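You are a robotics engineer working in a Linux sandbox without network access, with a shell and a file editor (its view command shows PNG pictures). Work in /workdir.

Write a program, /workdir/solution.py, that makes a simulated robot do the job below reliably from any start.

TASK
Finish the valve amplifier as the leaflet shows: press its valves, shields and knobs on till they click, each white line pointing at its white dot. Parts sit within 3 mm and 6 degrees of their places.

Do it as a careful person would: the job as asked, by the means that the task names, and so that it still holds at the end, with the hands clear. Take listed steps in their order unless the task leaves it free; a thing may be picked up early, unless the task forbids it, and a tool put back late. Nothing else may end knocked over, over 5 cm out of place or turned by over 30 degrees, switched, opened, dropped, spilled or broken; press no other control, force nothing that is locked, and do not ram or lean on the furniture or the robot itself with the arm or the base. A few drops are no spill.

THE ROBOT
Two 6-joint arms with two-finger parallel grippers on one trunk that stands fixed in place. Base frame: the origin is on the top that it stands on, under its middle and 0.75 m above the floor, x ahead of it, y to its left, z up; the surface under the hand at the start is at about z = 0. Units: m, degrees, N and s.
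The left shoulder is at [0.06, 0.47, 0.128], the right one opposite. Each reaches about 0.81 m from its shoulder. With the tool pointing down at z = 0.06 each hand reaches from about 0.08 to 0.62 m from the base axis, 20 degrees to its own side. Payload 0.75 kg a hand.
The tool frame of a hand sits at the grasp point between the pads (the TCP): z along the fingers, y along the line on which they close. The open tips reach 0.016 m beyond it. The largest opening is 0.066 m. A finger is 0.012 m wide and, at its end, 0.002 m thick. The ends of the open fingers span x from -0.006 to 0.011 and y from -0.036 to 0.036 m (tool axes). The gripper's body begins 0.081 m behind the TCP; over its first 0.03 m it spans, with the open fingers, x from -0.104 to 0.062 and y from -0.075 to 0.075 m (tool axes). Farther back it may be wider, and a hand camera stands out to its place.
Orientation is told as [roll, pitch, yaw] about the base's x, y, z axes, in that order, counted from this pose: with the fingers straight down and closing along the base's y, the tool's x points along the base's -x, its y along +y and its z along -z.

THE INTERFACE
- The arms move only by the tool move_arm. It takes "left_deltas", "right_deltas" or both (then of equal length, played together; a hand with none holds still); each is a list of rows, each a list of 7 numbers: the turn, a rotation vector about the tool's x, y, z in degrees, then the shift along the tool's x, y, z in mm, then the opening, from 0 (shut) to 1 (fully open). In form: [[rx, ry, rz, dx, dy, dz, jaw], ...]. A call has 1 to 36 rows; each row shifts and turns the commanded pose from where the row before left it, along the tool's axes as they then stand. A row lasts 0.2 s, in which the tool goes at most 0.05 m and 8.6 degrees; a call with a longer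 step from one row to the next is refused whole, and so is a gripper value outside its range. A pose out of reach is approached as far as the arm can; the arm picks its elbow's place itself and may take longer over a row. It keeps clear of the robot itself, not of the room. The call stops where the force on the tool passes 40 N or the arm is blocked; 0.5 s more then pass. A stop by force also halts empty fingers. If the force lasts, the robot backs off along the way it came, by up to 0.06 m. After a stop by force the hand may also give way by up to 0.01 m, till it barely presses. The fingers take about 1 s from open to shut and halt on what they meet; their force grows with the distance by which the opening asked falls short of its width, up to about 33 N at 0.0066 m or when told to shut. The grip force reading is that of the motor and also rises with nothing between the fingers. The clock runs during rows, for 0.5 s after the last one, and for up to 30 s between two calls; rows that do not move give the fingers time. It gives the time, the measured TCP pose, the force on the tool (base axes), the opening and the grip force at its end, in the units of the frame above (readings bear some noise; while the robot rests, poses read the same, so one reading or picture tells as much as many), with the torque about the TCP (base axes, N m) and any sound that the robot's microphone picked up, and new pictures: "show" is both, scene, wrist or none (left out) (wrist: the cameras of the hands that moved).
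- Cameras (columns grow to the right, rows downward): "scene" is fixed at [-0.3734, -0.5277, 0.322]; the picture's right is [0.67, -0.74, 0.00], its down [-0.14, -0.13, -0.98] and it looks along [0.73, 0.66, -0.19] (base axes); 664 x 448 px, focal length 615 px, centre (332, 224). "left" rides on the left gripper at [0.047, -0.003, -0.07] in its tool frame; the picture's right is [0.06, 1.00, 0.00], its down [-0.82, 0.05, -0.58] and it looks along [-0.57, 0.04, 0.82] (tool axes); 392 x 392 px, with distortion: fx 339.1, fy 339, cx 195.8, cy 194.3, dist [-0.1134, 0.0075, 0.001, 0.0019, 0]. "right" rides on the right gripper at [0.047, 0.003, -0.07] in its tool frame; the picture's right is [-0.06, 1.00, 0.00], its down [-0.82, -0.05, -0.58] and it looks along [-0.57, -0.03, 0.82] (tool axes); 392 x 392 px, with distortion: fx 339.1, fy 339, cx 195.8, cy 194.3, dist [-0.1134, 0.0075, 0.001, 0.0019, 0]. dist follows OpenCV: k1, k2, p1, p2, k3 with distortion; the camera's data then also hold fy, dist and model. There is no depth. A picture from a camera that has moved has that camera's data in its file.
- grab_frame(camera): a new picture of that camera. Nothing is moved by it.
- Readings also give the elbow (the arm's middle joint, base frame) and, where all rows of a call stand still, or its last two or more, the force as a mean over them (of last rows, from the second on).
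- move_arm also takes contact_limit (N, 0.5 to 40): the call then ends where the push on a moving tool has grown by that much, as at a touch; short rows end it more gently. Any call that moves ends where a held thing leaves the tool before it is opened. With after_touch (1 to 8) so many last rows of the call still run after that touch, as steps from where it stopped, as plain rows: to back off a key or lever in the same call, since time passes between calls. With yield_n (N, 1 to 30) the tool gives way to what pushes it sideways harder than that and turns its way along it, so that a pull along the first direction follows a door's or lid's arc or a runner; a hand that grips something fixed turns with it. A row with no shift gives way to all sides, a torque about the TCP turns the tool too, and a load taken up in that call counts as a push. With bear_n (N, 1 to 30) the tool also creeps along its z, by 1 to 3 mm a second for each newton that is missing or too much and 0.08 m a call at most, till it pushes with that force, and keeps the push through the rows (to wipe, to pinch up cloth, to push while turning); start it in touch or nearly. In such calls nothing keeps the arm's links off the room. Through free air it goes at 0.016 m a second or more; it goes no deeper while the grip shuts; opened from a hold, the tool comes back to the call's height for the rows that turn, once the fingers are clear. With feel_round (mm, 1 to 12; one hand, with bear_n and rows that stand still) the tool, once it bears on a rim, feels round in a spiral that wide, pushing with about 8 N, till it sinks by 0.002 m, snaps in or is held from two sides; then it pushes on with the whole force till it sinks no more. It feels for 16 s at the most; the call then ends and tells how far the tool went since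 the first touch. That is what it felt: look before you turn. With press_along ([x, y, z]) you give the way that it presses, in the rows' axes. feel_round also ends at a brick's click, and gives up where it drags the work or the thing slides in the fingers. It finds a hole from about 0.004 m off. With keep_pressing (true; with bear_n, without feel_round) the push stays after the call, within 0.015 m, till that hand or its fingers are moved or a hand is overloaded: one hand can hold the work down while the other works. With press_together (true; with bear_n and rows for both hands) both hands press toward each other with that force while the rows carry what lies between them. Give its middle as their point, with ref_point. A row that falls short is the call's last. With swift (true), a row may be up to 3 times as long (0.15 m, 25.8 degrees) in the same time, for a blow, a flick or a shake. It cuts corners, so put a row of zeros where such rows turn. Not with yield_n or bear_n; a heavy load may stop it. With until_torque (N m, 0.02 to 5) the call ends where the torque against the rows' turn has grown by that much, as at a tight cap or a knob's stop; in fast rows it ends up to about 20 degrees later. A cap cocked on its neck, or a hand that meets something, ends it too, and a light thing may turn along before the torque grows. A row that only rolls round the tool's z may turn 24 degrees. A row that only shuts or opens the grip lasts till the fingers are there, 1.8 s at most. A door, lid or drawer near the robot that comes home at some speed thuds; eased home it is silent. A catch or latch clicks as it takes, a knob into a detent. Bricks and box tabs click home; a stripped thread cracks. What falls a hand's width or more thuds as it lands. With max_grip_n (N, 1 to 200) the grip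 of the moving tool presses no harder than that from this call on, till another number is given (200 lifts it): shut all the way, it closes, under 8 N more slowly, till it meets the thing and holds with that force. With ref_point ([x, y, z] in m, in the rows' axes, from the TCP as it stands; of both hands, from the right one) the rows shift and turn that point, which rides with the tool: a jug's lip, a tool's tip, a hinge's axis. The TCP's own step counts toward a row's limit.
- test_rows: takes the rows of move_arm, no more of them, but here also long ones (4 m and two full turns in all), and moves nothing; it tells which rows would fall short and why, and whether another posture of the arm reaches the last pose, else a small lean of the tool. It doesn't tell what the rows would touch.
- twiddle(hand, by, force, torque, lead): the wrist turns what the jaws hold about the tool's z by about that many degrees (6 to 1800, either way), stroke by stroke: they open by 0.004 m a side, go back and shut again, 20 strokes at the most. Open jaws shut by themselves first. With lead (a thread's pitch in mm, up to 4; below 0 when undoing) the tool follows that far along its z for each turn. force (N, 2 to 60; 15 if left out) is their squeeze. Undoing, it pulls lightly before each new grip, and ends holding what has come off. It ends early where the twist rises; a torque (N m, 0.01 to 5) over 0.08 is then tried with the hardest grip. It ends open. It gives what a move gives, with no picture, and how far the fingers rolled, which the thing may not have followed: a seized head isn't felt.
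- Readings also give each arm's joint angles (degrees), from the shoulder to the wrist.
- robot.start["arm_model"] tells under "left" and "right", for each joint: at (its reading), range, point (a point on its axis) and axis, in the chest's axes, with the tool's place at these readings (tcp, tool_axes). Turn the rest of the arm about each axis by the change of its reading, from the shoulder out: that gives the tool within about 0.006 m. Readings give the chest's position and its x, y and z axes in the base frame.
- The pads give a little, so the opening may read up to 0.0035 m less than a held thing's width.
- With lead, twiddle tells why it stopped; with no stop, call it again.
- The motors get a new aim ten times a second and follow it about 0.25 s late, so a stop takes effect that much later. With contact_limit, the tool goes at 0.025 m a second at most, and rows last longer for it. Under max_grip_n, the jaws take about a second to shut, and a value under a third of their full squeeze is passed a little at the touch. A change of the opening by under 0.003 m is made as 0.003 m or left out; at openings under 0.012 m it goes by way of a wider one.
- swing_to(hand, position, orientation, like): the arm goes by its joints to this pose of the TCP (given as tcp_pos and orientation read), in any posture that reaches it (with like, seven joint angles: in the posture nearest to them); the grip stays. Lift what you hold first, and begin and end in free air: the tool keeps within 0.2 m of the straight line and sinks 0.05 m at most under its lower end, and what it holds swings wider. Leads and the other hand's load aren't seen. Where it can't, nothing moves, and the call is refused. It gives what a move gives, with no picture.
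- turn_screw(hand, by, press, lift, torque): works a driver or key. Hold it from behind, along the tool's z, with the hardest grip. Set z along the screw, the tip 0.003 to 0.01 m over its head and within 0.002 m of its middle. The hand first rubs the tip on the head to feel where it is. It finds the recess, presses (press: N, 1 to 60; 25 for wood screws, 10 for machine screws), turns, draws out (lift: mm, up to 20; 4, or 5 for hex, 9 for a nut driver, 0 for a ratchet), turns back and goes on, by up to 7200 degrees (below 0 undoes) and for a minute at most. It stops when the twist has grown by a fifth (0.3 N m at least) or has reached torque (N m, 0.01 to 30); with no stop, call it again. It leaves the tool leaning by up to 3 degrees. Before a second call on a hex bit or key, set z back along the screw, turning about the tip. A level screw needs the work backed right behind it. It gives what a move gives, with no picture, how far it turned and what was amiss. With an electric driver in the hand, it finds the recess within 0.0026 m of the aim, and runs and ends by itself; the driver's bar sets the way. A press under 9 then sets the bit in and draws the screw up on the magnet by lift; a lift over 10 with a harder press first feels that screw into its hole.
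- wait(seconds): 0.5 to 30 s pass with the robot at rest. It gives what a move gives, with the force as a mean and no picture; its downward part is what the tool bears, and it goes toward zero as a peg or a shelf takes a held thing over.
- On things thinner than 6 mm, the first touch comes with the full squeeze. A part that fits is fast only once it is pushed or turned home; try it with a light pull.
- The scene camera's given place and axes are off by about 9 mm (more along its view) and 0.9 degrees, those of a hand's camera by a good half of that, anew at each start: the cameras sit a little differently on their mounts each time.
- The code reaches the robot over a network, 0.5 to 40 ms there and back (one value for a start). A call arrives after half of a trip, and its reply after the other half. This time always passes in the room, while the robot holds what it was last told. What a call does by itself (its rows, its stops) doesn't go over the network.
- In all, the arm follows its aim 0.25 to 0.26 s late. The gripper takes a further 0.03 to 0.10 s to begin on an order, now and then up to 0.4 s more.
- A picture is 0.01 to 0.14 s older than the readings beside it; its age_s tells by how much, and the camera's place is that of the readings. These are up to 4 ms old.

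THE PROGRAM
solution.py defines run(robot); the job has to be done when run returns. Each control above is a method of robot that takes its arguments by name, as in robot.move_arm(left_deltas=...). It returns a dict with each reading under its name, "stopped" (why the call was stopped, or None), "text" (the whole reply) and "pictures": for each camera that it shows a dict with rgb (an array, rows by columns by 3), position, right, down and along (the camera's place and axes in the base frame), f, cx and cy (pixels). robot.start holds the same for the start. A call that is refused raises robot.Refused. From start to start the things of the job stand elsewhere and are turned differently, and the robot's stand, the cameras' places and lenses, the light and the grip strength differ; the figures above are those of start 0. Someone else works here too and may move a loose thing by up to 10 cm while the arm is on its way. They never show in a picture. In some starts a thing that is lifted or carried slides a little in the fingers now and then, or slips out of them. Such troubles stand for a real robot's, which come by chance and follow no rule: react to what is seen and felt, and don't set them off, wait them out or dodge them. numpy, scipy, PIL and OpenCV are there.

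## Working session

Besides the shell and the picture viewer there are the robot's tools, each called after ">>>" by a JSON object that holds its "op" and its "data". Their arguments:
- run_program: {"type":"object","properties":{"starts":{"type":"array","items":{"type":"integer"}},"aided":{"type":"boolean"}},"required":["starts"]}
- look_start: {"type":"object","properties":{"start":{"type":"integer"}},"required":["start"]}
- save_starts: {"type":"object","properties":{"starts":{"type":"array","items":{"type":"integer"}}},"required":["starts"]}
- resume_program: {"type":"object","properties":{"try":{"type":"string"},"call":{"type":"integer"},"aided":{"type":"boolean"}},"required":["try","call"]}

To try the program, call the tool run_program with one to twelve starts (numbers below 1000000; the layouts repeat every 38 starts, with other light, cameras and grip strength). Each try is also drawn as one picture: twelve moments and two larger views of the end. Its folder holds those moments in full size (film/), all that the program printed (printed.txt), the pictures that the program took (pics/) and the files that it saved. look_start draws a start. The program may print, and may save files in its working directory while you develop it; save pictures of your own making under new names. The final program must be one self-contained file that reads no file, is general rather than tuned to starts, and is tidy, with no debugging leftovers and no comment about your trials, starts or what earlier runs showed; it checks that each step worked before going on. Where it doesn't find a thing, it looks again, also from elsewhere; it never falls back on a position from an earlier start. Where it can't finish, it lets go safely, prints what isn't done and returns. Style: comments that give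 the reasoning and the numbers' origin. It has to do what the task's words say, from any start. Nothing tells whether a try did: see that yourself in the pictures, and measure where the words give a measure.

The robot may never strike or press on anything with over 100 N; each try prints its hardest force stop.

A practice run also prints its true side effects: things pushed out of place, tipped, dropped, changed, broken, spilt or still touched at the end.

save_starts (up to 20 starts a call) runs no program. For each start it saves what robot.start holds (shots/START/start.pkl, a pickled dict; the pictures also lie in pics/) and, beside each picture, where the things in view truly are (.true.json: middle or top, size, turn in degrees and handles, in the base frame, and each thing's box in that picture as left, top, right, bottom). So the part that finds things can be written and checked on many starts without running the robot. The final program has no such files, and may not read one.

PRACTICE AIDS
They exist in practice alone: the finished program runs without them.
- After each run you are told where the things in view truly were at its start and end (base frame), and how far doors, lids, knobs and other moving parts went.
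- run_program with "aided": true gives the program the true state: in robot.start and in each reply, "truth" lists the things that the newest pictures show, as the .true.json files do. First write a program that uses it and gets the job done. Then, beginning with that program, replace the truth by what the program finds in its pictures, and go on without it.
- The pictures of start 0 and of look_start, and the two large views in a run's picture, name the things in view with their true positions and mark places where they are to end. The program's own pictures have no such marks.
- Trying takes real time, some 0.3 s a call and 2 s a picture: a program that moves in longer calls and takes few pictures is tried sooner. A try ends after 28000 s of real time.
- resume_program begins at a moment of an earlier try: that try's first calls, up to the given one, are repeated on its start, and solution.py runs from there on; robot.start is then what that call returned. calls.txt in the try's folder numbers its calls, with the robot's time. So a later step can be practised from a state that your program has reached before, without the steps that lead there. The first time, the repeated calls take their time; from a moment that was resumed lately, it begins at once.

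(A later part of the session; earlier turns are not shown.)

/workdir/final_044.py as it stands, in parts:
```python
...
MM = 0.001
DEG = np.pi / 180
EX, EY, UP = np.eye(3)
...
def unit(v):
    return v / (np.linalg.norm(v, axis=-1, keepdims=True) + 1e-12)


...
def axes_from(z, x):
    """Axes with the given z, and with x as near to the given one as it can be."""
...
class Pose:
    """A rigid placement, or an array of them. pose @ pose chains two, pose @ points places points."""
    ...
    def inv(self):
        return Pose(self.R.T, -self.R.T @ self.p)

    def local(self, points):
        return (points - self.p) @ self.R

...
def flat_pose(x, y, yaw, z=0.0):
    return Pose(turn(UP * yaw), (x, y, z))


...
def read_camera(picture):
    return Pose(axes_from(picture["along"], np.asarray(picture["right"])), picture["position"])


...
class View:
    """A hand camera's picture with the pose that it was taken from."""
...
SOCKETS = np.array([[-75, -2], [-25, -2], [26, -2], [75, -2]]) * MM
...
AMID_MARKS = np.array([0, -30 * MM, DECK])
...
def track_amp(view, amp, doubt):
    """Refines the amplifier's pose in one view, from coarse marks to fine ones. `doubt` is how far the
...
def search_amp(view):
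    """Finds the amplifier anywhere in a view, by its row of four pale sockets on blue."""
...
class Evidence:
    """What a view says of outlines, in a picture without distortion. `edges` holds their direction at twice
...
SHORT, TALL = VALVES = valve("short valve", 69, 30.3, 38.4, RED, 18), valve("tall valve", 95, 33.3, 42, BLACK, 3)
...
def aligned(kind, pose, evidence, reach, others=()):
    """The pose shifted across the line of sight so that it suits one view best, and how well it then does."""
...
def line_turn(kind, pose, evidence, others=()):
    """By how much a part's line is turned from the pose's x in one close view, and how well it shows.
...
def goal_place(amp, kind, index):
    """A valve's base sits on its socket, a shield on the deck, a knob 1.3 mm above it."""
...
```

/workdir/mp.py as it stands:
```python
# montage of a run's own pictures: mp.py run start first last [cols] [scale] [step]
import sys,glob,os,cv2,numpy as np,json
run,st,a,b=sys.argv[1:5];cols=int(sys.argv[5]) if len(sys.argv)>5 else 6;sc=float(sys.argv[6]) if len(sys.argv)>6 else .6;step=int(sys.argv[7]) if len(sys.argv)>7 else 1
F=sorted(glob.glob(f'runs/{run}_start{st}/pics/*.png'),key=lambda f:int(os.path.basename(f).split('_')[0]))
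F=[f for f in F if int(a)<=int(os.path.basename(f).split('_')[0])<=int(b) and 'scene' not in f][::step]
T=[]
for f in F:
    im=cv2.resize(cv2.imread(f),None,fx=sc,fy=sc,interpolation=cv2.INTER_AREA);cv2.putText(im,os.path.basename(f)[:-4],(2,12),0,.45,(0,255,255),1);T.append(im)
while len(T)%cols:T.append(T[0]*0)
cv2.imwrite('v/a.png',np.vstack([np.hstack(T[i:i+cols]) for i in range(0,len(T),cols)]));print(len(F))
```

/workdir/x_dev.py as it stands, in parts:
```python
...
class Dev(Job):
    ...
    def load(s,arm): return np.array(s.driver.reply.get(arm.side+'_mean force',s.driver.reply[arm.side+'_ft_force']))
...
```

View /workdir/v/a.png

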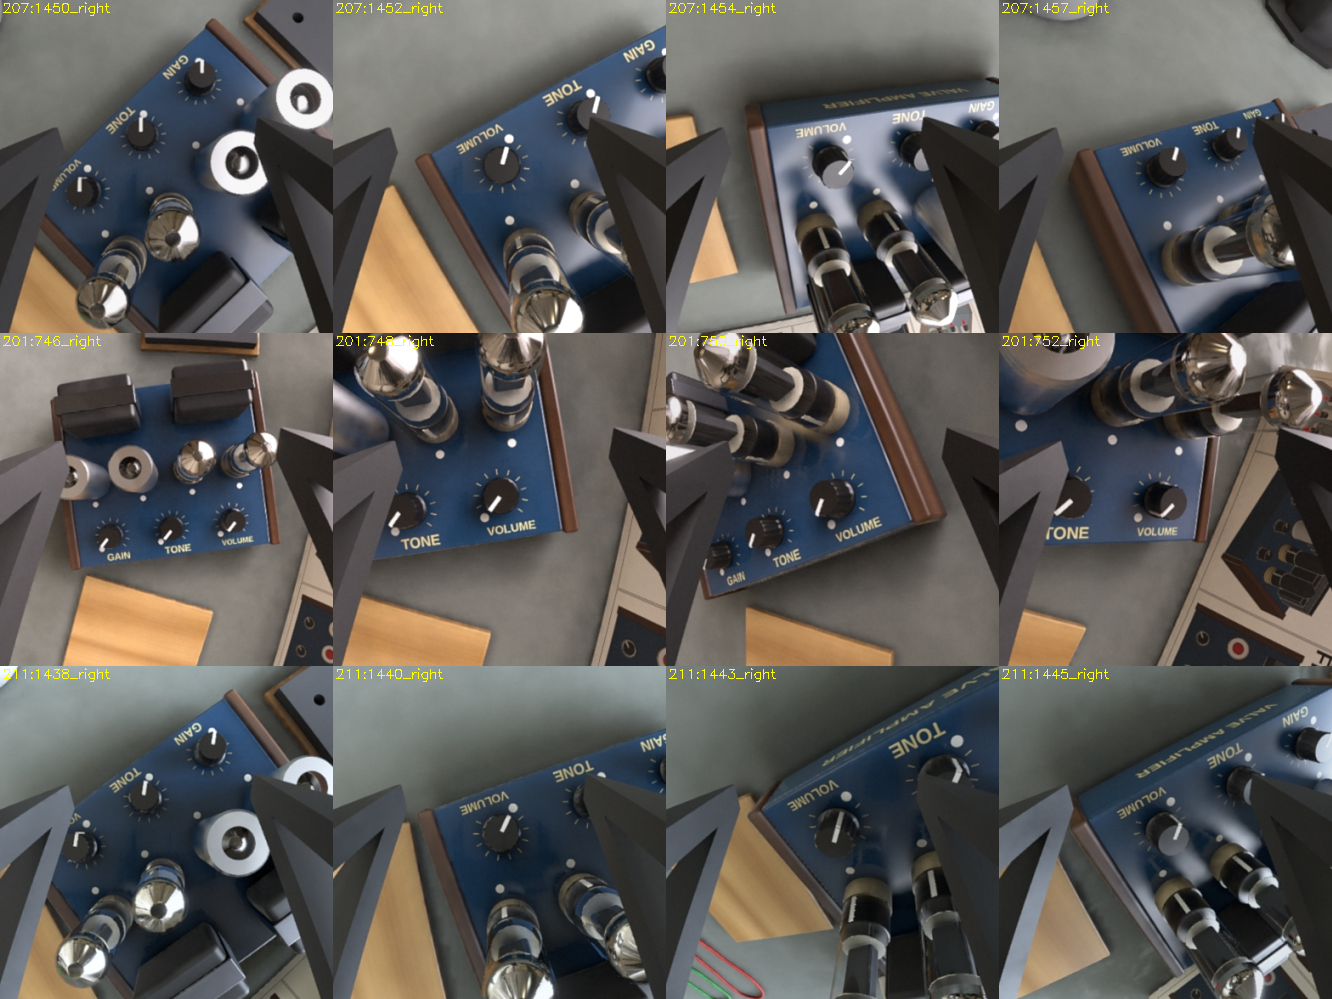

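```bash
cd /workdir; sed -n 1,193p src/b_view.py; cat runs/044_start200/pics/$(ls runs/044_start200/pics | grep json | sed -n 100p); grep -n "def line_turn" -A32 src/d_find.py; grep -n "def aligned" -A16 src/d_find.py
```

```text
# --------------------------------------------------------------------------- pictures

class View:
    """A hand camera's picture with the pose that it was taken from."""

    def __init__(self, arm, q, picture, width):
        self.arm, self.q, self.width = arm, q, width
        self.rgb = np.asarray(picture["rgb"], np.uint8)
        self.size = np.array(self.rgb.shape[1::-1])
        self.focal = np.array([picture["f"], picture.get("fy", picture["f"])])
        self.centre = np.array([picture["cx"], picture["cy"]])
        self.dist = np.asarray(picture.get("dist", np.zeros(5)), float)
        self.place()

    def place(self):
        self.tool = self.arm.tool(self.q)
        self.camera = self.tool @ self.arm.mount()

    def project(self, points, camera=None):
        """Pixels of points; those behind the camera or far outside its field get (-99, -99)."""
        P = (camera or self.camera).local(points)
        depth = np.maximum(P[..., 2], 1e-4)
        x, y = P[..., 0] / depth, P[..., 1] / depth
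        k1, k2, p1, p2, k3 = self.dist
        r2 = x * x + y * y
        radial = 1 + r2 * (k1 + r2 * (k2 + r2 * k3))
        uv = np.stack([x * radial + 2 * p1 * x * y + p2 * (r2 + 2 * x * x),
                       y * radial + 2 * p2 * x * y + p1 * (r2 + 2 * y * y)], -1)
        return np.where((r2 < 1.5)[..., None], uv * self.focal + self.centre, -99.0)

    def inside(self, uv, border=2):
        return np.all((uv >= border) & (uv <= self.size - 1 - border), axis=-1)

    def pixel_size(self, point):
        return max(self.camera.local(point)[2], 0.03) / self.focal[0]


def sample(image, uv):
    """Bilinear values of an image at pixels of any array shape; zero outside it."""
    flat = uv.reshape(-1, 2).astype(np.float32)
    grid = np.zeros((len(flat) // 1024 + 1, 1024, 2), np.float32)
    grid.reshape(-1, 2)[:len(flat)] = flat
    values = cv2.remap(image, grid, None, cv2.INTER_LINEAR)
    return values.reshape(-1, *image.shape[2:])[:len(flat)].reshape(uv.shape[:-1] + image.shape[2:])


def square(count, step):
    """A centred square grid of points in the plane z = 0."""
    line = (np.arange(count) - (count - 1) / 2) * step
    return np.stack([*np.meshgrid(line, line), np.zeros((count, count))], -1)


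def vertex(before, at, after):
    """Where the parabola through three equally spaced values peaks, from the middle one."""
    return np.clip((before - after) / np.minimum(2 * (before - 2 * at + after), -1e-9), -1, 1)


def aimed(arm, eye, target, roll):
    """The tool pose that puts the camera at `eye`, facing `target`, its picture's right toward `roll`."""
    along = unit(target - eye)
    down = unit(np.cross(along, heading(roll)))
    return Pose(np.stack([np.cross(down, along), down, along], -1), eye) @ arm.mount().inv()


# --------------------------------------------------------------------------- the amplifier

# The amplifier's frame lies on the table under its middle: x along the sockets, from GAIN to VOLUME,
# y toward the transformers. Its measures were triangulated from hand camera pictures.
DECK, SOCKET_TOP = 50.7 * MM, 64.5 * MM
SOCKETS = np.array([[-75, -2], [-25, -2], [26, -2], [75, -2]]) * MM
SHAFTS = np.array([[-62, -60], [0, -60], [62, -60]]) * MM
AMID_MARKS = np.array([0, -30 * MM, DECK])
SOCKET_DOT, SHAFT_DOT = heading(-90 * DEG), heading(-135 * DEG)
PATCH_STEP = 0.4 * MM


def drawn(half, shape):
    """A smooth-edged template of a shape(x, y), given in mm."""
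    count = int(2 * half * MM / PATCH_STEP)
    x, y, _ = np.moveaxis(square(4 * count, PATCH_STEP / 4) / MM, -1, 0)
    return cv2.resize(shape(x, y).astype(np.float32), (count, count), interpolation=cv2.INTER_AREA)


def socket_face(x, y):
    face = (np.hypot(x, y) < 15.5) & (np.hypot(x, y) > 4.2) & ~((np.abs(x) < 1.3) & (np.abs(y + 2.8) < 2.8))
    for pin in (np.arange(8) + 0.5) * 45 * DEG:
        face &= np.hypot(x - 8.7 * np.sin(pin), y - 8.7 * np.cos(pin)) > 1.4
    return face


def deck_marks():
    """(place, template) of the 4 socket faces, the 7 white dots and the 30 dial ticks."""
    dot = drawn(4.8, lambda x, y: np.hypot(x, y) < 3)
    marks = [(np.r_[xy, SOCKET_TOP], drawn(11.2, socket_face)) for xy in SOCKETS]
    marks += [(np.r_[xy, DECK] + 24 * MM * SOCKET_DOT, dot) for xy in SOCKETS]
    marks += [(np.r_[xy, DECK] + 18 * MM * SHAFT_DOT, dot) for xy in SHAFTS]
    for angle in np.arange(-45, 199, 27) * DEG:
        c, s, _ = heading(angle)
        tick = drawn(3.6, lambda x, y: (np.abs(x * c + y * s) < 2) & (np.abs(y * c - x * s) < 0.5))
        marks += [(np.r_[xy, DECK] + 16.26 * MM * heading(angle), tick) for xy in SHAFTS]
    return marks


MARKS = deck_marks()


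def match_marks(view, amp, marks, reach):
    """Looks for deck marks within `reach` of where they should be. Gives their places and pixels.
    Correlation is normalised, so that glare on the deck does no harm."""
    red = np.float32(view.rgb[..., 0])
    places, pixels = [], []
    for place, template in marks:
        if not view.inside(view.project(amp @ place), 5):
            continue
        grid = square(len(template) + 2 * int(reach / PATCH_STEP), PATCH_STEP)
        patch = sample(red, view.project(amp @ (place + grid)).clip(0, view.size - 1))
        blur = 0.9 * view.pixel_size(amp @ place) / PATCH_STEP
        template = cv2.GaussianBlur(template, (0, 0), blur, borderType=cv2.BORDER_REPLICATE)
        score = cv2.matchTemplate(patch, template, cv2.TM_CCOEFF_NORMED)
        row, column = np.unravel_index(score.argmax(), score.shape)
        if score.max() > 0.7 and 0 < min(row, column) and max(row, column) < len(score) - 1:
            peak = np.array([column + vertex(*score[row, column - 1:column + 2]),
                             row + vertex(*score[row - 1:row + 2, column])])
            places.append(place)
            pixels.append(view.project(amp @ (place + np.r_[(peak - (len(score) - 1) / 2) * PATCH_STEP, 0])))
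    return np.reshape(places, (-1, 3)), np.reshape(pixels, (-1, 2))


def track_amp(view, amp, doubt):
    """Refines the amplifier's pose in one view, from coarse marks to fine ones. `doubt` is how far the
    given pose may be off. Gives the pose, and the marks that agree with it."""
    step = np.zeros(6)
    spread = np.repeat([doubt / 0.25, doubt], 3)
    stages = [(22 * MM, MARKS[:4], 6), (8 * MM, MARKS[:11], 2), (3 * MM, MARKS, 0.7), (1.6 * MM, MARKS, 0.4)]
    for reach, marks, noise in stages:
        if reach > 3 * doubt and reach > 3 * MM:
            continue
        places, pixels = match_marks(view, amp.nudged(step), marks, reach)
        if len(places):
            step = least_squares(lambda s: np.r_[(view.project(amp.nudged(s) @ places) - pixels).ravel() / noise,
                                                 s / spread], step, loss="cauchy", x_scale=0.01).x
    amp = amp.nudged(step)
    good = np.linalg.norm(view.project(amp @ places) - pixels, axis=1) < 1.2
    return amp, places[good], pixels[good]


def search_amp(view):
    """Finds the amplifier anywhere in a view, by its row of four pale sockets on blue."""
    step, middle = 2 * MM, np.array([0.3, 0.05, SOCKET_TOP])
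    uv = view.project(middle + square(320, step))
    pale = np.log(sample(view.rgb, uv)[..., 0] + 20.0)
    guesses = []
    grid = square(100, step)
    for yaw in np.arange(0, 360, 4) * DEG:
        x, y, _ = np.moveaxis(grid @ turn(UP * yaw), -1, 0)
        discs = np.min([np.hypot(x - sx, y - sy) for sx, sy in SOCKETS], axis=0) < 15.5 * MM
        around = (np.abs(x) < 98 * MM) & (np.abs(y) < 24 * MM) & ~discs
        score = cv2.filter2D(pale, -1, (discs / discs.sum() - around / around.sum()).astype(np.float32))
        row, column = np.unravel_index(score.argmax(), score.shape)
        guesses.append((score.max(), *(middle[:2] + (np.array([column, row]) - 159.5) * step), yaw))
    found = [track_amp(view, flat_pose(*guess[1:]), 10 * MM) for guess in sorted(guesses, reverse=True)[:6]]
    amp, places, _ = max(found, key=lambda result: len(result[1]))
    return amp if len(places) >= 14 else None


def calibrate(arms, amp, sightings):
    """Fits the arms' errors and the amplifier's place to sightings (view, amplifier's pose as the camera
    saw it). Gives the amplifier's pose and each sighting's miss."""
    # Expected sizes of the errors, from the robot's description.
    spread = np.repeat([2 * DEG, 4 * MM, 1.5 * MM, 0.3 * DEG, 0.5 * DEG, 5 * MM], [6, 2, 1, 2, 3, 3])

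    def misses(x):
        errors, wanted, out = dict(zip(arms, x[3:].reshape(len(arms), -1))), flat_pose(*x[:3]), []
        for view, seen in sightings:
            mine = errors[view.arm]
            got = view.arm.links(view.q, mine)[2] @ view.arm.mount(mine) @ seen
            # A turn counts as the shift that it makes at 0.2 m, about the distance of view.
            out.append(np.r_[turn_of(got.R @ wanted.R.T) * 0.2, got @ (UP * DECK) - wanted @ (UP * DECK)])
        return np.array(out)

    def cost(x):
        miss = misses(x).ravel() / (0.3 * MM)
        return np.r_[miss / (1 + (miss / 2) ** 2) ** 0.25, (x[3:].reshape(len(arms), -1) / spread).ravel()]

    first = np.r_[amp.p[:2], yaw_of(amp), np.ravel([arm.errors for arm in arms])]
    x = least_squares(cost, first, x_scale=0.01, ftol=1e-3).x
    for arm, errors in zip(arms, x[3:].reshape(len(arms), -1)):
        arm.errors = errors
    for view, _ in sightings:
        view.place()
    return flat_pose(*x[:3]), np.linalg.norm(misses(x), axis=1)
{"position": [0.2918, 0.05, 0.2885], "right": [-0.0572, 0.9956, -0.0739], "down": [0.9977, 0.0542, -0.0417], "along": [-0.0376, -0.0762, -0.9964], "f": 339.1, "cx": 195.8, "cy": 194.3, "fy": 339.0, "dist": [-0.1134, 0.0075, 0.001, 0.0019, 0], "model": "radial", "age_s": 0.116}465:def line_turn(kind, pose, evidence, others=()):
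466-    """By how much a part's line is turned from the pose's x in one close view, and how well it shows.
467-    A knob's line tells that by its own direction, wherever its middle may be."""
468-    angles = np.arange(-32, 32.1, 0.5) * DEG
469-    offsets = np.arange(-2, 2.1, 0.1) * MM if kind is KNOB else [0]
470-    contrast = np.max([line_contrast(kind, pose, evidence, angles, offset, others)[0] for offset in offsets], 0)
471-    return summit(angles, contrast ** 4), contrast.max()
472-
473-
474-def slide_between(kind, held, before, after, rng):
475-    """How a part has slid between the pads from one picture to another, in the tool frame; None if it hasn't.
476-    The camera rides with the part, so the part's edges stay on the same pixels unless it slides."""
477-    strong = (before.depth[::2, ::2, 0] > 0) & (np.linalg.norm(unpacked(before.edges[::2, ::2]), axis=-1) > 0.35)
478-    rays = (square(FLAT_SIZE, 1 / FLAT_FOCAL) + UP)[::2, ::2][strong]
479-    # Each edge is taken to lie where its ray comes closest to the part or meets it, in glass 4 mm farther in.
480-    points = before.view.arm.mount() @ (rays[:, None] * np.arange(40, 190, 1.5)[:, None] * MM)
481-    gaps = np.maximum(Stack(held, kind.body).distance(points), -(4 if kind in VALVES else 0.5) * MM)
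482-    own = np.flatnonzero(gaps.min(1) < 0.7 * MM)
483-    if len(own) < 50:
484-        return None
485-    own = own[::len(own) // 900 + 1]
486-    points, edges = points[own, gaps[own].argmin(1)], unpacked(before.edges[::2, ::2][strong][own])
487-
488-    def same_edges(slides, pixels):
489-        found = after.at(after.widened(pixels, (), False)[0], placed(after.view.tool @ slides, points))
490-        return np.mean(np.sum(found[..., :2] * edges, -1) * (found[..., 2] > 0), 1)
491-
492-    def outline(slides, pixels):
493-        poses = after.view.tool @ slides @ held
494-        gain, seen = total_score(kind, [after], [after.widened(pixels, ())], poses.p, poses.R[:, :, 2])
495-        return gain / (seen + 100)
496-
497-    # One picture hardly tells depth, so slides downward, as that was then or is now, count as the likeliest.
418:def aligned(kind, pose, evidence, reach, others=()):
419-    """The pose shifted across the line of sight so that it suits one view best, and how well it then does."""
420-    for step, pixels in ((reach / 8, 1), (reach / 40, 0)):
421-        middles = pose.p + square(17, step).reshape(-1, 3) @ axes_from(pose.p - evidence.camera.p, EX).T
422-        directions = np.tile(pose.R[:, 2], (len(middles), 1))
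423-        gain, seen = total_score(kind, [evidence], [evidence.widened(pixels, others)], middles, directions)
424-        best = np.argmax(gain - np.linalg.norm(middles - pose.p, axis=1) / MM)
425-        pose = Pose(pose.R, middles[best])
426-    return pose, gain[best] / (seen[best] + 30)
427-
428-
429-def line_contrast(kind, pose, evidence, angles, offset=0.0, others=()):
430-    """For the white line turned to each angle about the pose's z: how well a view shows both of its edges,
431-    and the share of it that is in sight."""
432-    axes = pose.R @ turns(UP, angles)
433-    middles, across = pose.p + np.einsum("aij,kj->aki", axes, kind.line + EY * offset), axes[:, None, :, 1]
434-    sight = unit(evidence.camera.p - middles)
```

```bash
cd /workdir; export OMP_NUM_THREADS=1 OPENBLAS_NUM_THREADS=1; cat > chk.py <<'E'
# measures the short valves' lines in a run's own pictures: chk.py run start:x:y:yaw ...
import sys,glob,os,json
from final_044 import *
class FakeArm:
    def __init__(s,cam): s.cam=cam;s.m=Pose(axes_from(np.array([-.57,0,.82]),EY),(.047,0,-.07))
    def tool(s,q): return s.cam@s.m.inv()
    def mount(s): return s.m
for a in sys.argv[2:]:
    st,x,y,yaw=a.split(':');amp0=flat_pose(float(x),float(y),float(yaw)*DEG);out={0:[],1:[]}
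    for f in sorted(glob.glob(f'runs/{sys.argv[1]}_start{st}/pics/*_[lr]*.json'),key=lambda f:int(os.path.basename(f).split('_')[0]))[70:]:
        d=json.load(open(f));cam=read_camera(d);e=amp0.local(cam.p)-np.r_[-.05,0,.06]
        if e[1]>-.04 or abs(e[0])>-e[1]*1.2 or e[2]<.1 or np.linalg.norm(e)>.34 or cam.R[:,2]@unit(amp0@AMID_MARKS-cam.p)<.9: continue
        d['rgb']=cv2.imread(f[:-4]+'png')[...,::-1].copy();v=View(FakeArm(cam),None,d,.066)
        amp,m,_=track_amp(v,amp0,25*MM)
        if len(m)<12: amp,m,_=track_amp(v,search_amp(v) or amp0,3*MM)
        if len(m)<12: continue
        ev=Evidence(v,[])
        for i in (0,1):
            p,q=aligned(SHORT,goal_place(amp,SHORT,i).pose,ev,.4*MM)
            an,c=line_turn(SHORT,p,ev)
            if q>.1 and c>.42: out[i].append(round(an/DEG,1))
    print(st,{i:[float(x) for x in o] for i,o in out.items()},flush=True)
E
(python3 chk.py 044 200:.305:.05:-90 201:.276:.06:13 204:.305:.05:-90 211:.305:.05:-90 > o0.txt 2>&1 &  python3 chk.py 044 205:.317:.046:98 206:.27:.098:177 203:.305:.05:-90 > o1.txt 2>&1; wait); cat o0.txt o1.txt
```

```text
200 {0: [], 1: []}
201 {0: [], 1: []}
204 {0: [], 1: []}
211 {0: [], 1: []}
205 {0: [], 1: []}
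206 {0: [], 1: []}
203 {0: [], 1: []}
```

```bash
cd /workdir; export OMP_NUM_THREADS=1 OPENBLAS_NUM_THREADS=1; sed -e 's/if q>.1 and c>.42: out\[i\].append(round(an\/DEG,1))/print(f[-16:],i,round(q,2),round(an\/DEG,1),round(c,2))/' -e 's/if len(m)<12: continue/if len(m)<12: print(f[-16:],"untracked");continue/' chk.py > chk2.py; python3 chk2.py 044 203:.305:.05:-90 200:.305:.05:-90 | head -50; grep -n "class Evidence" -A45 src/d_find.py; sed -n 429,447p src/d_find.py
```

```text
cs/740_left.json untracked
s/871_right.json untracked
s/873_right.json 0 -0.27 -8.1 0.06
s/873_right.json 1 -0.27 15.1 0.2
s/875_right.json untracked
s/930_right.json 0 -0.29 0.9 0.06
s/930_right.json 1 -0.26 6.4 0.12
s/932_right.json untracked
s/986_right.json untracked
203 {0: [], 1: []}
cs/762_left.json untracked
cs/928_left.json untracked
cs/933_left.json untracked
s/967_right.json 0 0.0 -24.8 0.0
s/967_right.json 1 -0.33 -0.5 0.14
s/986_right.json 0 -0.2 -17.2 0.13
s/986_right.json 1 -0.23 3.5 0.24
s/988_right.json 0 -0.27 -20.0 0.11
s/988_right.json 1 -0.27 1.8 0.15
s/990_right.json 0 0.0 -24.8 0.0
s/990_right.json 1 -0.28 1.7 0.16
/1021_right.json untracked
/1044_right.json untracked
/1046_right.json 0 0.0 -24.8 0.0
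/1046_right.json 1 0.0 -24.8 0.0
200 {0: [], 1: []}
30:class Evidence:
31-    """What a view says of outlines, in a picture without distortion. `edges` holds their direction at twice
32-    its angle, with a strength relative to the surroundings so that light and shade count alike. `cues` holds
33-    how red, black and glinting it is, and `depth` how far off a known thing bars the sight."""
34-
35-    def __init__(self, view, screens):
36-        self.view, self.camera = view, view.camera
37-        rays = square(FLAT_SIZE, 1 / FLAT_FOCAL) + UP
38-        uv = view.project(rays, Pose()).astype(np.float32)
39-        picture = cv2.remap(view.rgb, uv, None, cv2.INTER_CUBIC, borderMode=cv2.BORDER_REPLICATE)
40-        picture = np.log(picture + np.float32(20))
41-        smooth = blur(picture, 0.7)
42-        gx, gy = slopes(smooth)
43-        (gxx, gxy), (_, gyy) = slopes(gx), slopes(gy)
44-        # With the curvature added, a thin line answers in its middle, as a step does.
45-        xx, yy, xy = gx * gx + gxx * gxx + gxy * gxy, gy * gy + gyy * gyy + gxy * gxy, gx * gy + gxy * (gxx + gyy)
46-        power, lines = (xx + yy).mean(-1), np.dstack([(xx - yy).mean(-1), 2 * xy.mean(-1)])
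47-        # Slopes under 0.015 a pixel are grain.
48-        self.edges = packed(lines / (0.5 * power + blur(power, 3) + 0.015 ** 2)[..., None])
49-
50-        depth = np.full((FLAT_SIZE // 3,) * 2, 9.0)
51-        for screen in screens:
52-            depth = np.minimum(depth, screen.depth(self.camera.p, rays[1::3, 1::3] @ self.camera.R.T))
53-        depth = cv2.resize(depth, (FLAT_SIZE,) * 2, interpolation=cv2.INTER_NEAREST) * view.inside(uv, 3)
54-        for sign in (1, -1):
55-            corners = np.array([[(x, sign * (view.width / 2 + y), z) for x in (least, most) for y in (inner, outer)]
56-                                for z, least, most, inner, outer in FINGER[2:]])
57-            for piece in zip(corners, corners[1:]):
58-                hull = cv2.convexHull(self.pixels(view.tool @ np.vstack(piece)).astype(np.int32))
59-                cv2.fillConvexPoly(depth, hull, 0)
60-                cv2.polylines(depth, [hull], True, 0, 8)
61-        self.depth = packed(depth)
62-
63-        # Pins, mica and the chrome cap glint: they have strong edges in more than one direction.
64-        glint = np.sqrt(np.maximum(blur(power, 4) - np.linalg.norm(blur(lines, 4), axis=-1), 0) / 2)
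65-        light = smooth.max(-1)
66-        self.cues = packed(ramp(smooth[..., 0] - smooth[..., 1], 0.35, 0.7),
67-                           ramp(np.percentile(light[depth > 0], 70) - light, 0.3, 0.8), ramp(glint, 0.025, 0.065))
68-        # Green and blue tell white from the red base as well as from the black one.
69-        self.white = packed(picture[..., 1:].mean(-1))[..., 0]
70-
71-    def pixels(self, points):
72-        P = self.camera.local(points)
73-        return P[..., :2] / np.maximum(P[..., 2:], 1e-3) * FLAT_FOCAL + (FLAT_SIZE - 1) / 2
74-
75-    def at(self, layers, points):
def line_contrast(kind, pose, evidence, angles, offset=0.0, others=()):
    """For the white line turned to each angle about the pose's z: how well a view shows both of its edges,
    and the share of it that is in sight."""
    axes = pose.R @ turns(UP, angles)
    middles, across = pose.p + np.einsum("aij,kj->aki", axes, kind.line + EY * offset), axes[:, None, :, 1]
    sight = unit(evidence.camera.p - middles)
    shows = evidence.shows(middles, evidence.depth * evidence.uncovered(others))
    shows &= np.sum(sight * (axes @ kind.line_faces)[:, None], -1) > 0.12
    shows &= np.abs(np.sum(sight * across, -1)) < 0.8
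    blurred = 1.2 * evidence.view.pixel_size(pose.p)
    steps = [evidence.at(evidence.white, middles + side * across * (kind.line_width / 2 - blurred))
             - evidence.at(evidence.white, middles + side * across * (kind.line_width / 2 + blurred))
             for side in (1, -1)]
    contrast = np.sqrt(np.sqrt(np.maximum(steps[0], 0) * np.maximum(steps[1], 0)))
    return (contrast * shows).sum(1) / np.maximum(shows.sum(1), 3), shows.mean(1)


def summit(angles, values):
    """The middle of the highest peak."""
```

```bash
cd /workdir; export OMP_NUM_THREADS=1 OPENBLAS_NUM_THREADS=1; cat > chk3.py <<'E'
# the last in-hand picture of each short valve in its socket: chk3.py run start:x:y:yaw ...
import sys,glob,os,json
from final_044 import *
T=[]
for a in sys.argv[2:]:
    st,x,y,yaw=a.split(':');amp0=flat_pose(float(x),float(y),float(yaw)*DEG);got={};stage=0
    for f in sorted(glob.glob(f'runs/{sys.argv[1]}_start{st}/pics/*_[lr]*.json'),key=lambda f:int(os.path.basename(f).split('_')[0]))[60:]:
        d=json.load(open(f));cam=read_camera(d);m=Pose(axes_from(np.array([-.57,0,.82]),EY),(.047,0,-.07));t=amp0.local((cam@m.inv()).p)
        i=np.argmin(np.linalg.norm(SOCKETS-t[:2],axis=1))
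        if np.linalg.norm(SOCKETS[i]-t[:2])<.03 and t[2]<.17:
            if i>1: break
            got[i]=f
    for i in sorted(got):
        im=cv2.imread(got[i][:-4]+'png')[10:270,66:326].copy();im=np.uint8(255*(im/255)**.7);cv2.putText(im,'%s #%d %s'%(st,i,os.path.basename(got[i])[:-5]),(2,12),0,.45,(0,255,255),1);T.append(im)
while len(T)%5:T.append(T[0]*0)
cv2.imwrite('v/a.png',np.vstack([np.hstack(T[i:i+5]) for i in range(0,len(T),5)]))
E
python3 chk3.py 044 200:.305:.05:-90 201:.276:.06:13 204:.305:.05:-90 205:.317:.046:98 206:.27:.098:177
```

```text
(no output)
```

View /workdir/v/a.png

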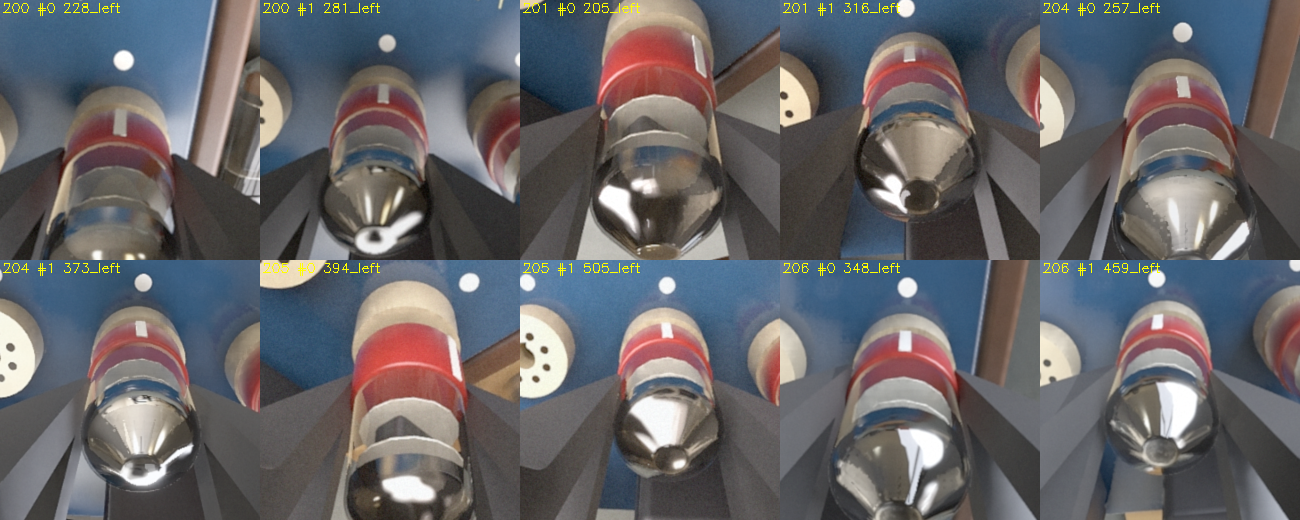

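```bash
cd /workdir; export OMP_NUM_THREADS=1 OPENBLAS_NUM_THREADS=1; python3 mp.py 044 201 205 480 8 .42 >/dev/null; cp v/a.png v/b.png; python3 mp.py 044 205 394 640 8 .42
```

```text
45
```

View /workdir/v/b.png

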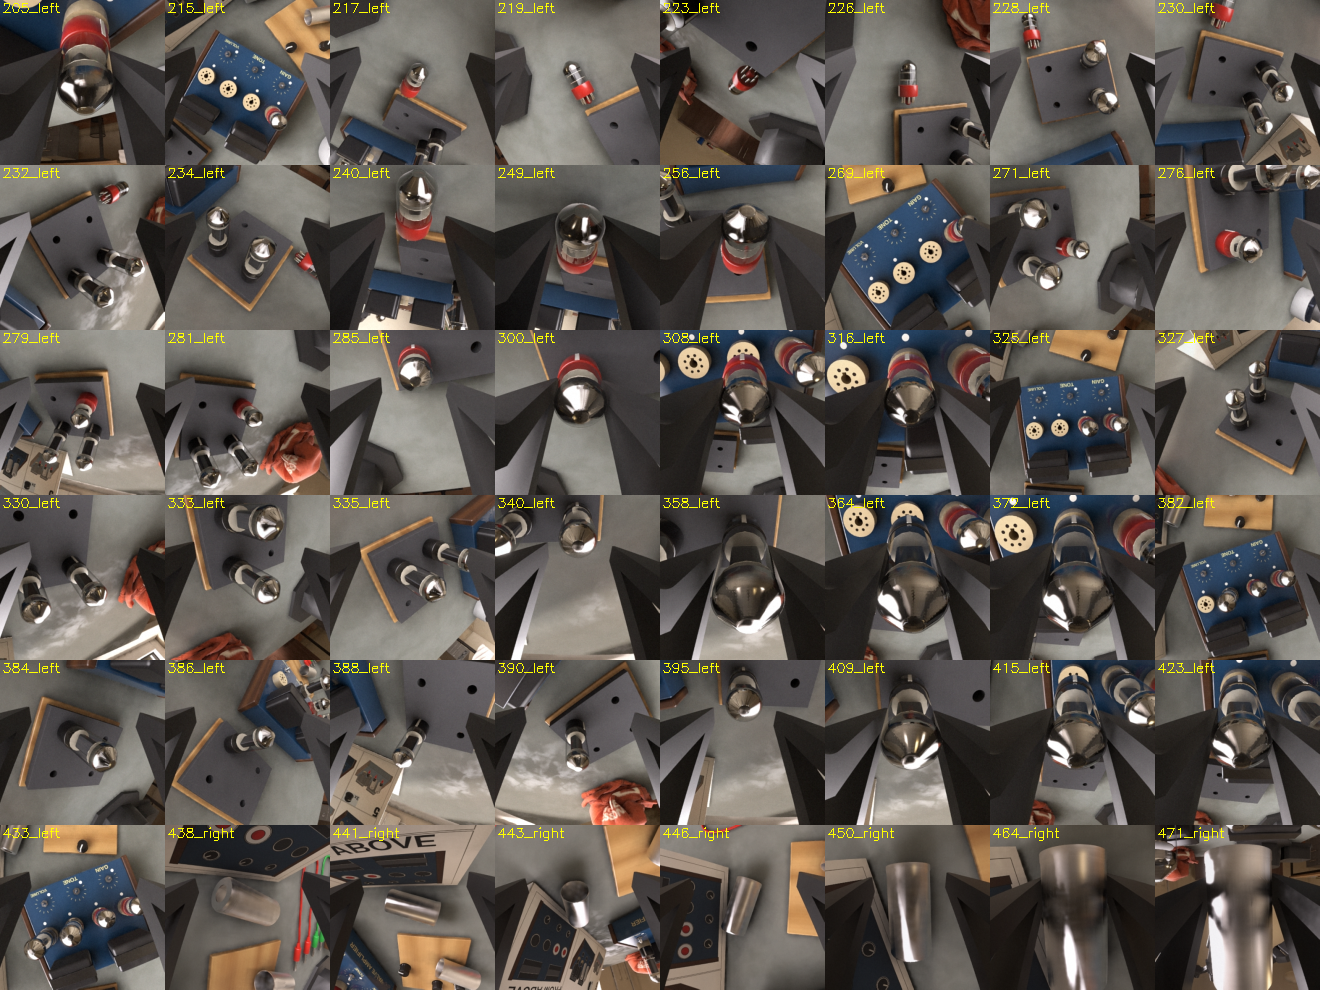

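```bash
cd /workdir; export OMP_NUM_THREADS=1 OPENBLAS_NUM_THREADS=1; sed -e 's/if e\[1\]>-.04 or abs(e\[0\])>-e\[1\]\*1.2 or e\[2\]<.1 or np.linalg.norm(e)>.34 or/if e[2]<.12 or np.linalg.norm(e)>.38 or/' -e 's/if q>.1 and c>.42: out\[i\].append(round(an\/DEG,1))/if q>.05 and c>.3: out[i].append((int(os.path.basename(f).split("_")[0]),float(round(an\/DEG,1)),float(round(c,2))))/' -e 's/{i:\[float(x) for x in o\] for i,o in out.items()}/out/' -e 's/\[70:\]/[50:]/' chk.py > chk2.py; (python3 chk2.py 044 201:.276:.06:13 200:.305:.05:-90 204:.305:.05:-90 > o0.txt 2>&1 &  python3 chk2.py 044 205:.317:.046:98 206:.27:.098:177 211:.305:.05:-90 > o1.txt 2>&1; wait); cat o0.txt o1.txt
```

```text
201 {0: [], 1: []}
200 {0: [], 1: []}
204 {0: [(437, 3.5, 0.32)], 1: []}
205 {0: [], 1: []}
206 {0: [(359, 13.7, 0.43)], 1: []}
211 {0: [], 1: []}
```

```bash
cd /workdir; ls runs/044_start205/pics | grep png | sort -n | awk -F_ '$1>390 && $1<640' | tr '\n' ' '; python3 - <<'E'
import cv2,numpy as np,glob
T=[]
for s,n in ((201,308),(201,316),(201,364),(205,497),(205,505),(205,394)):
    f=glob.glob(f'runs/044_start{s}/pics/{n}_*.png')
    im=cv2.imread(f[0]) if f else np.zeros((392,392,3),np.uint8)
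    im=cv2.resize(np.uint8(255*(im[:200,192:]/255)**.7),None,fx=2.1,fy=2.1,interpolation=cv2.INTER_CUBIC);cv2.putText(im,f'{s}:{n}',(2,400),0,.5,(0,255,255),1);T.append(im)
cv2.imwrite('v/a.png',np.vstack([np.hstack(T[:3]),np.hstack(T[3:])]))
E
```

```text
394_left.png 404_left.png 406_left.png 409_left.png 414_left.png 418_left.png 420_left.png 422_left.png 424_left.png 426_left.png 433_left.png 445_left.png 451_left.png 466_left.png 468_left.png 470_left.png 472_left.png 475_left.png 480_left.png 490_left.png 497_left.png 505_left.png 515_left.png 517_left.png 519_left.png 522_left.png 527_left.png 533_left.png 550_left.png 555_left.png 564_left.png 573_left.png 575_left.png 577_left.png 581_left.png 583_left.png 589_left.png 600_left.png 605_left.png 613_left.png 623_left.png 628_right.png 631_right.png 633_right.png 635_right.png 
```

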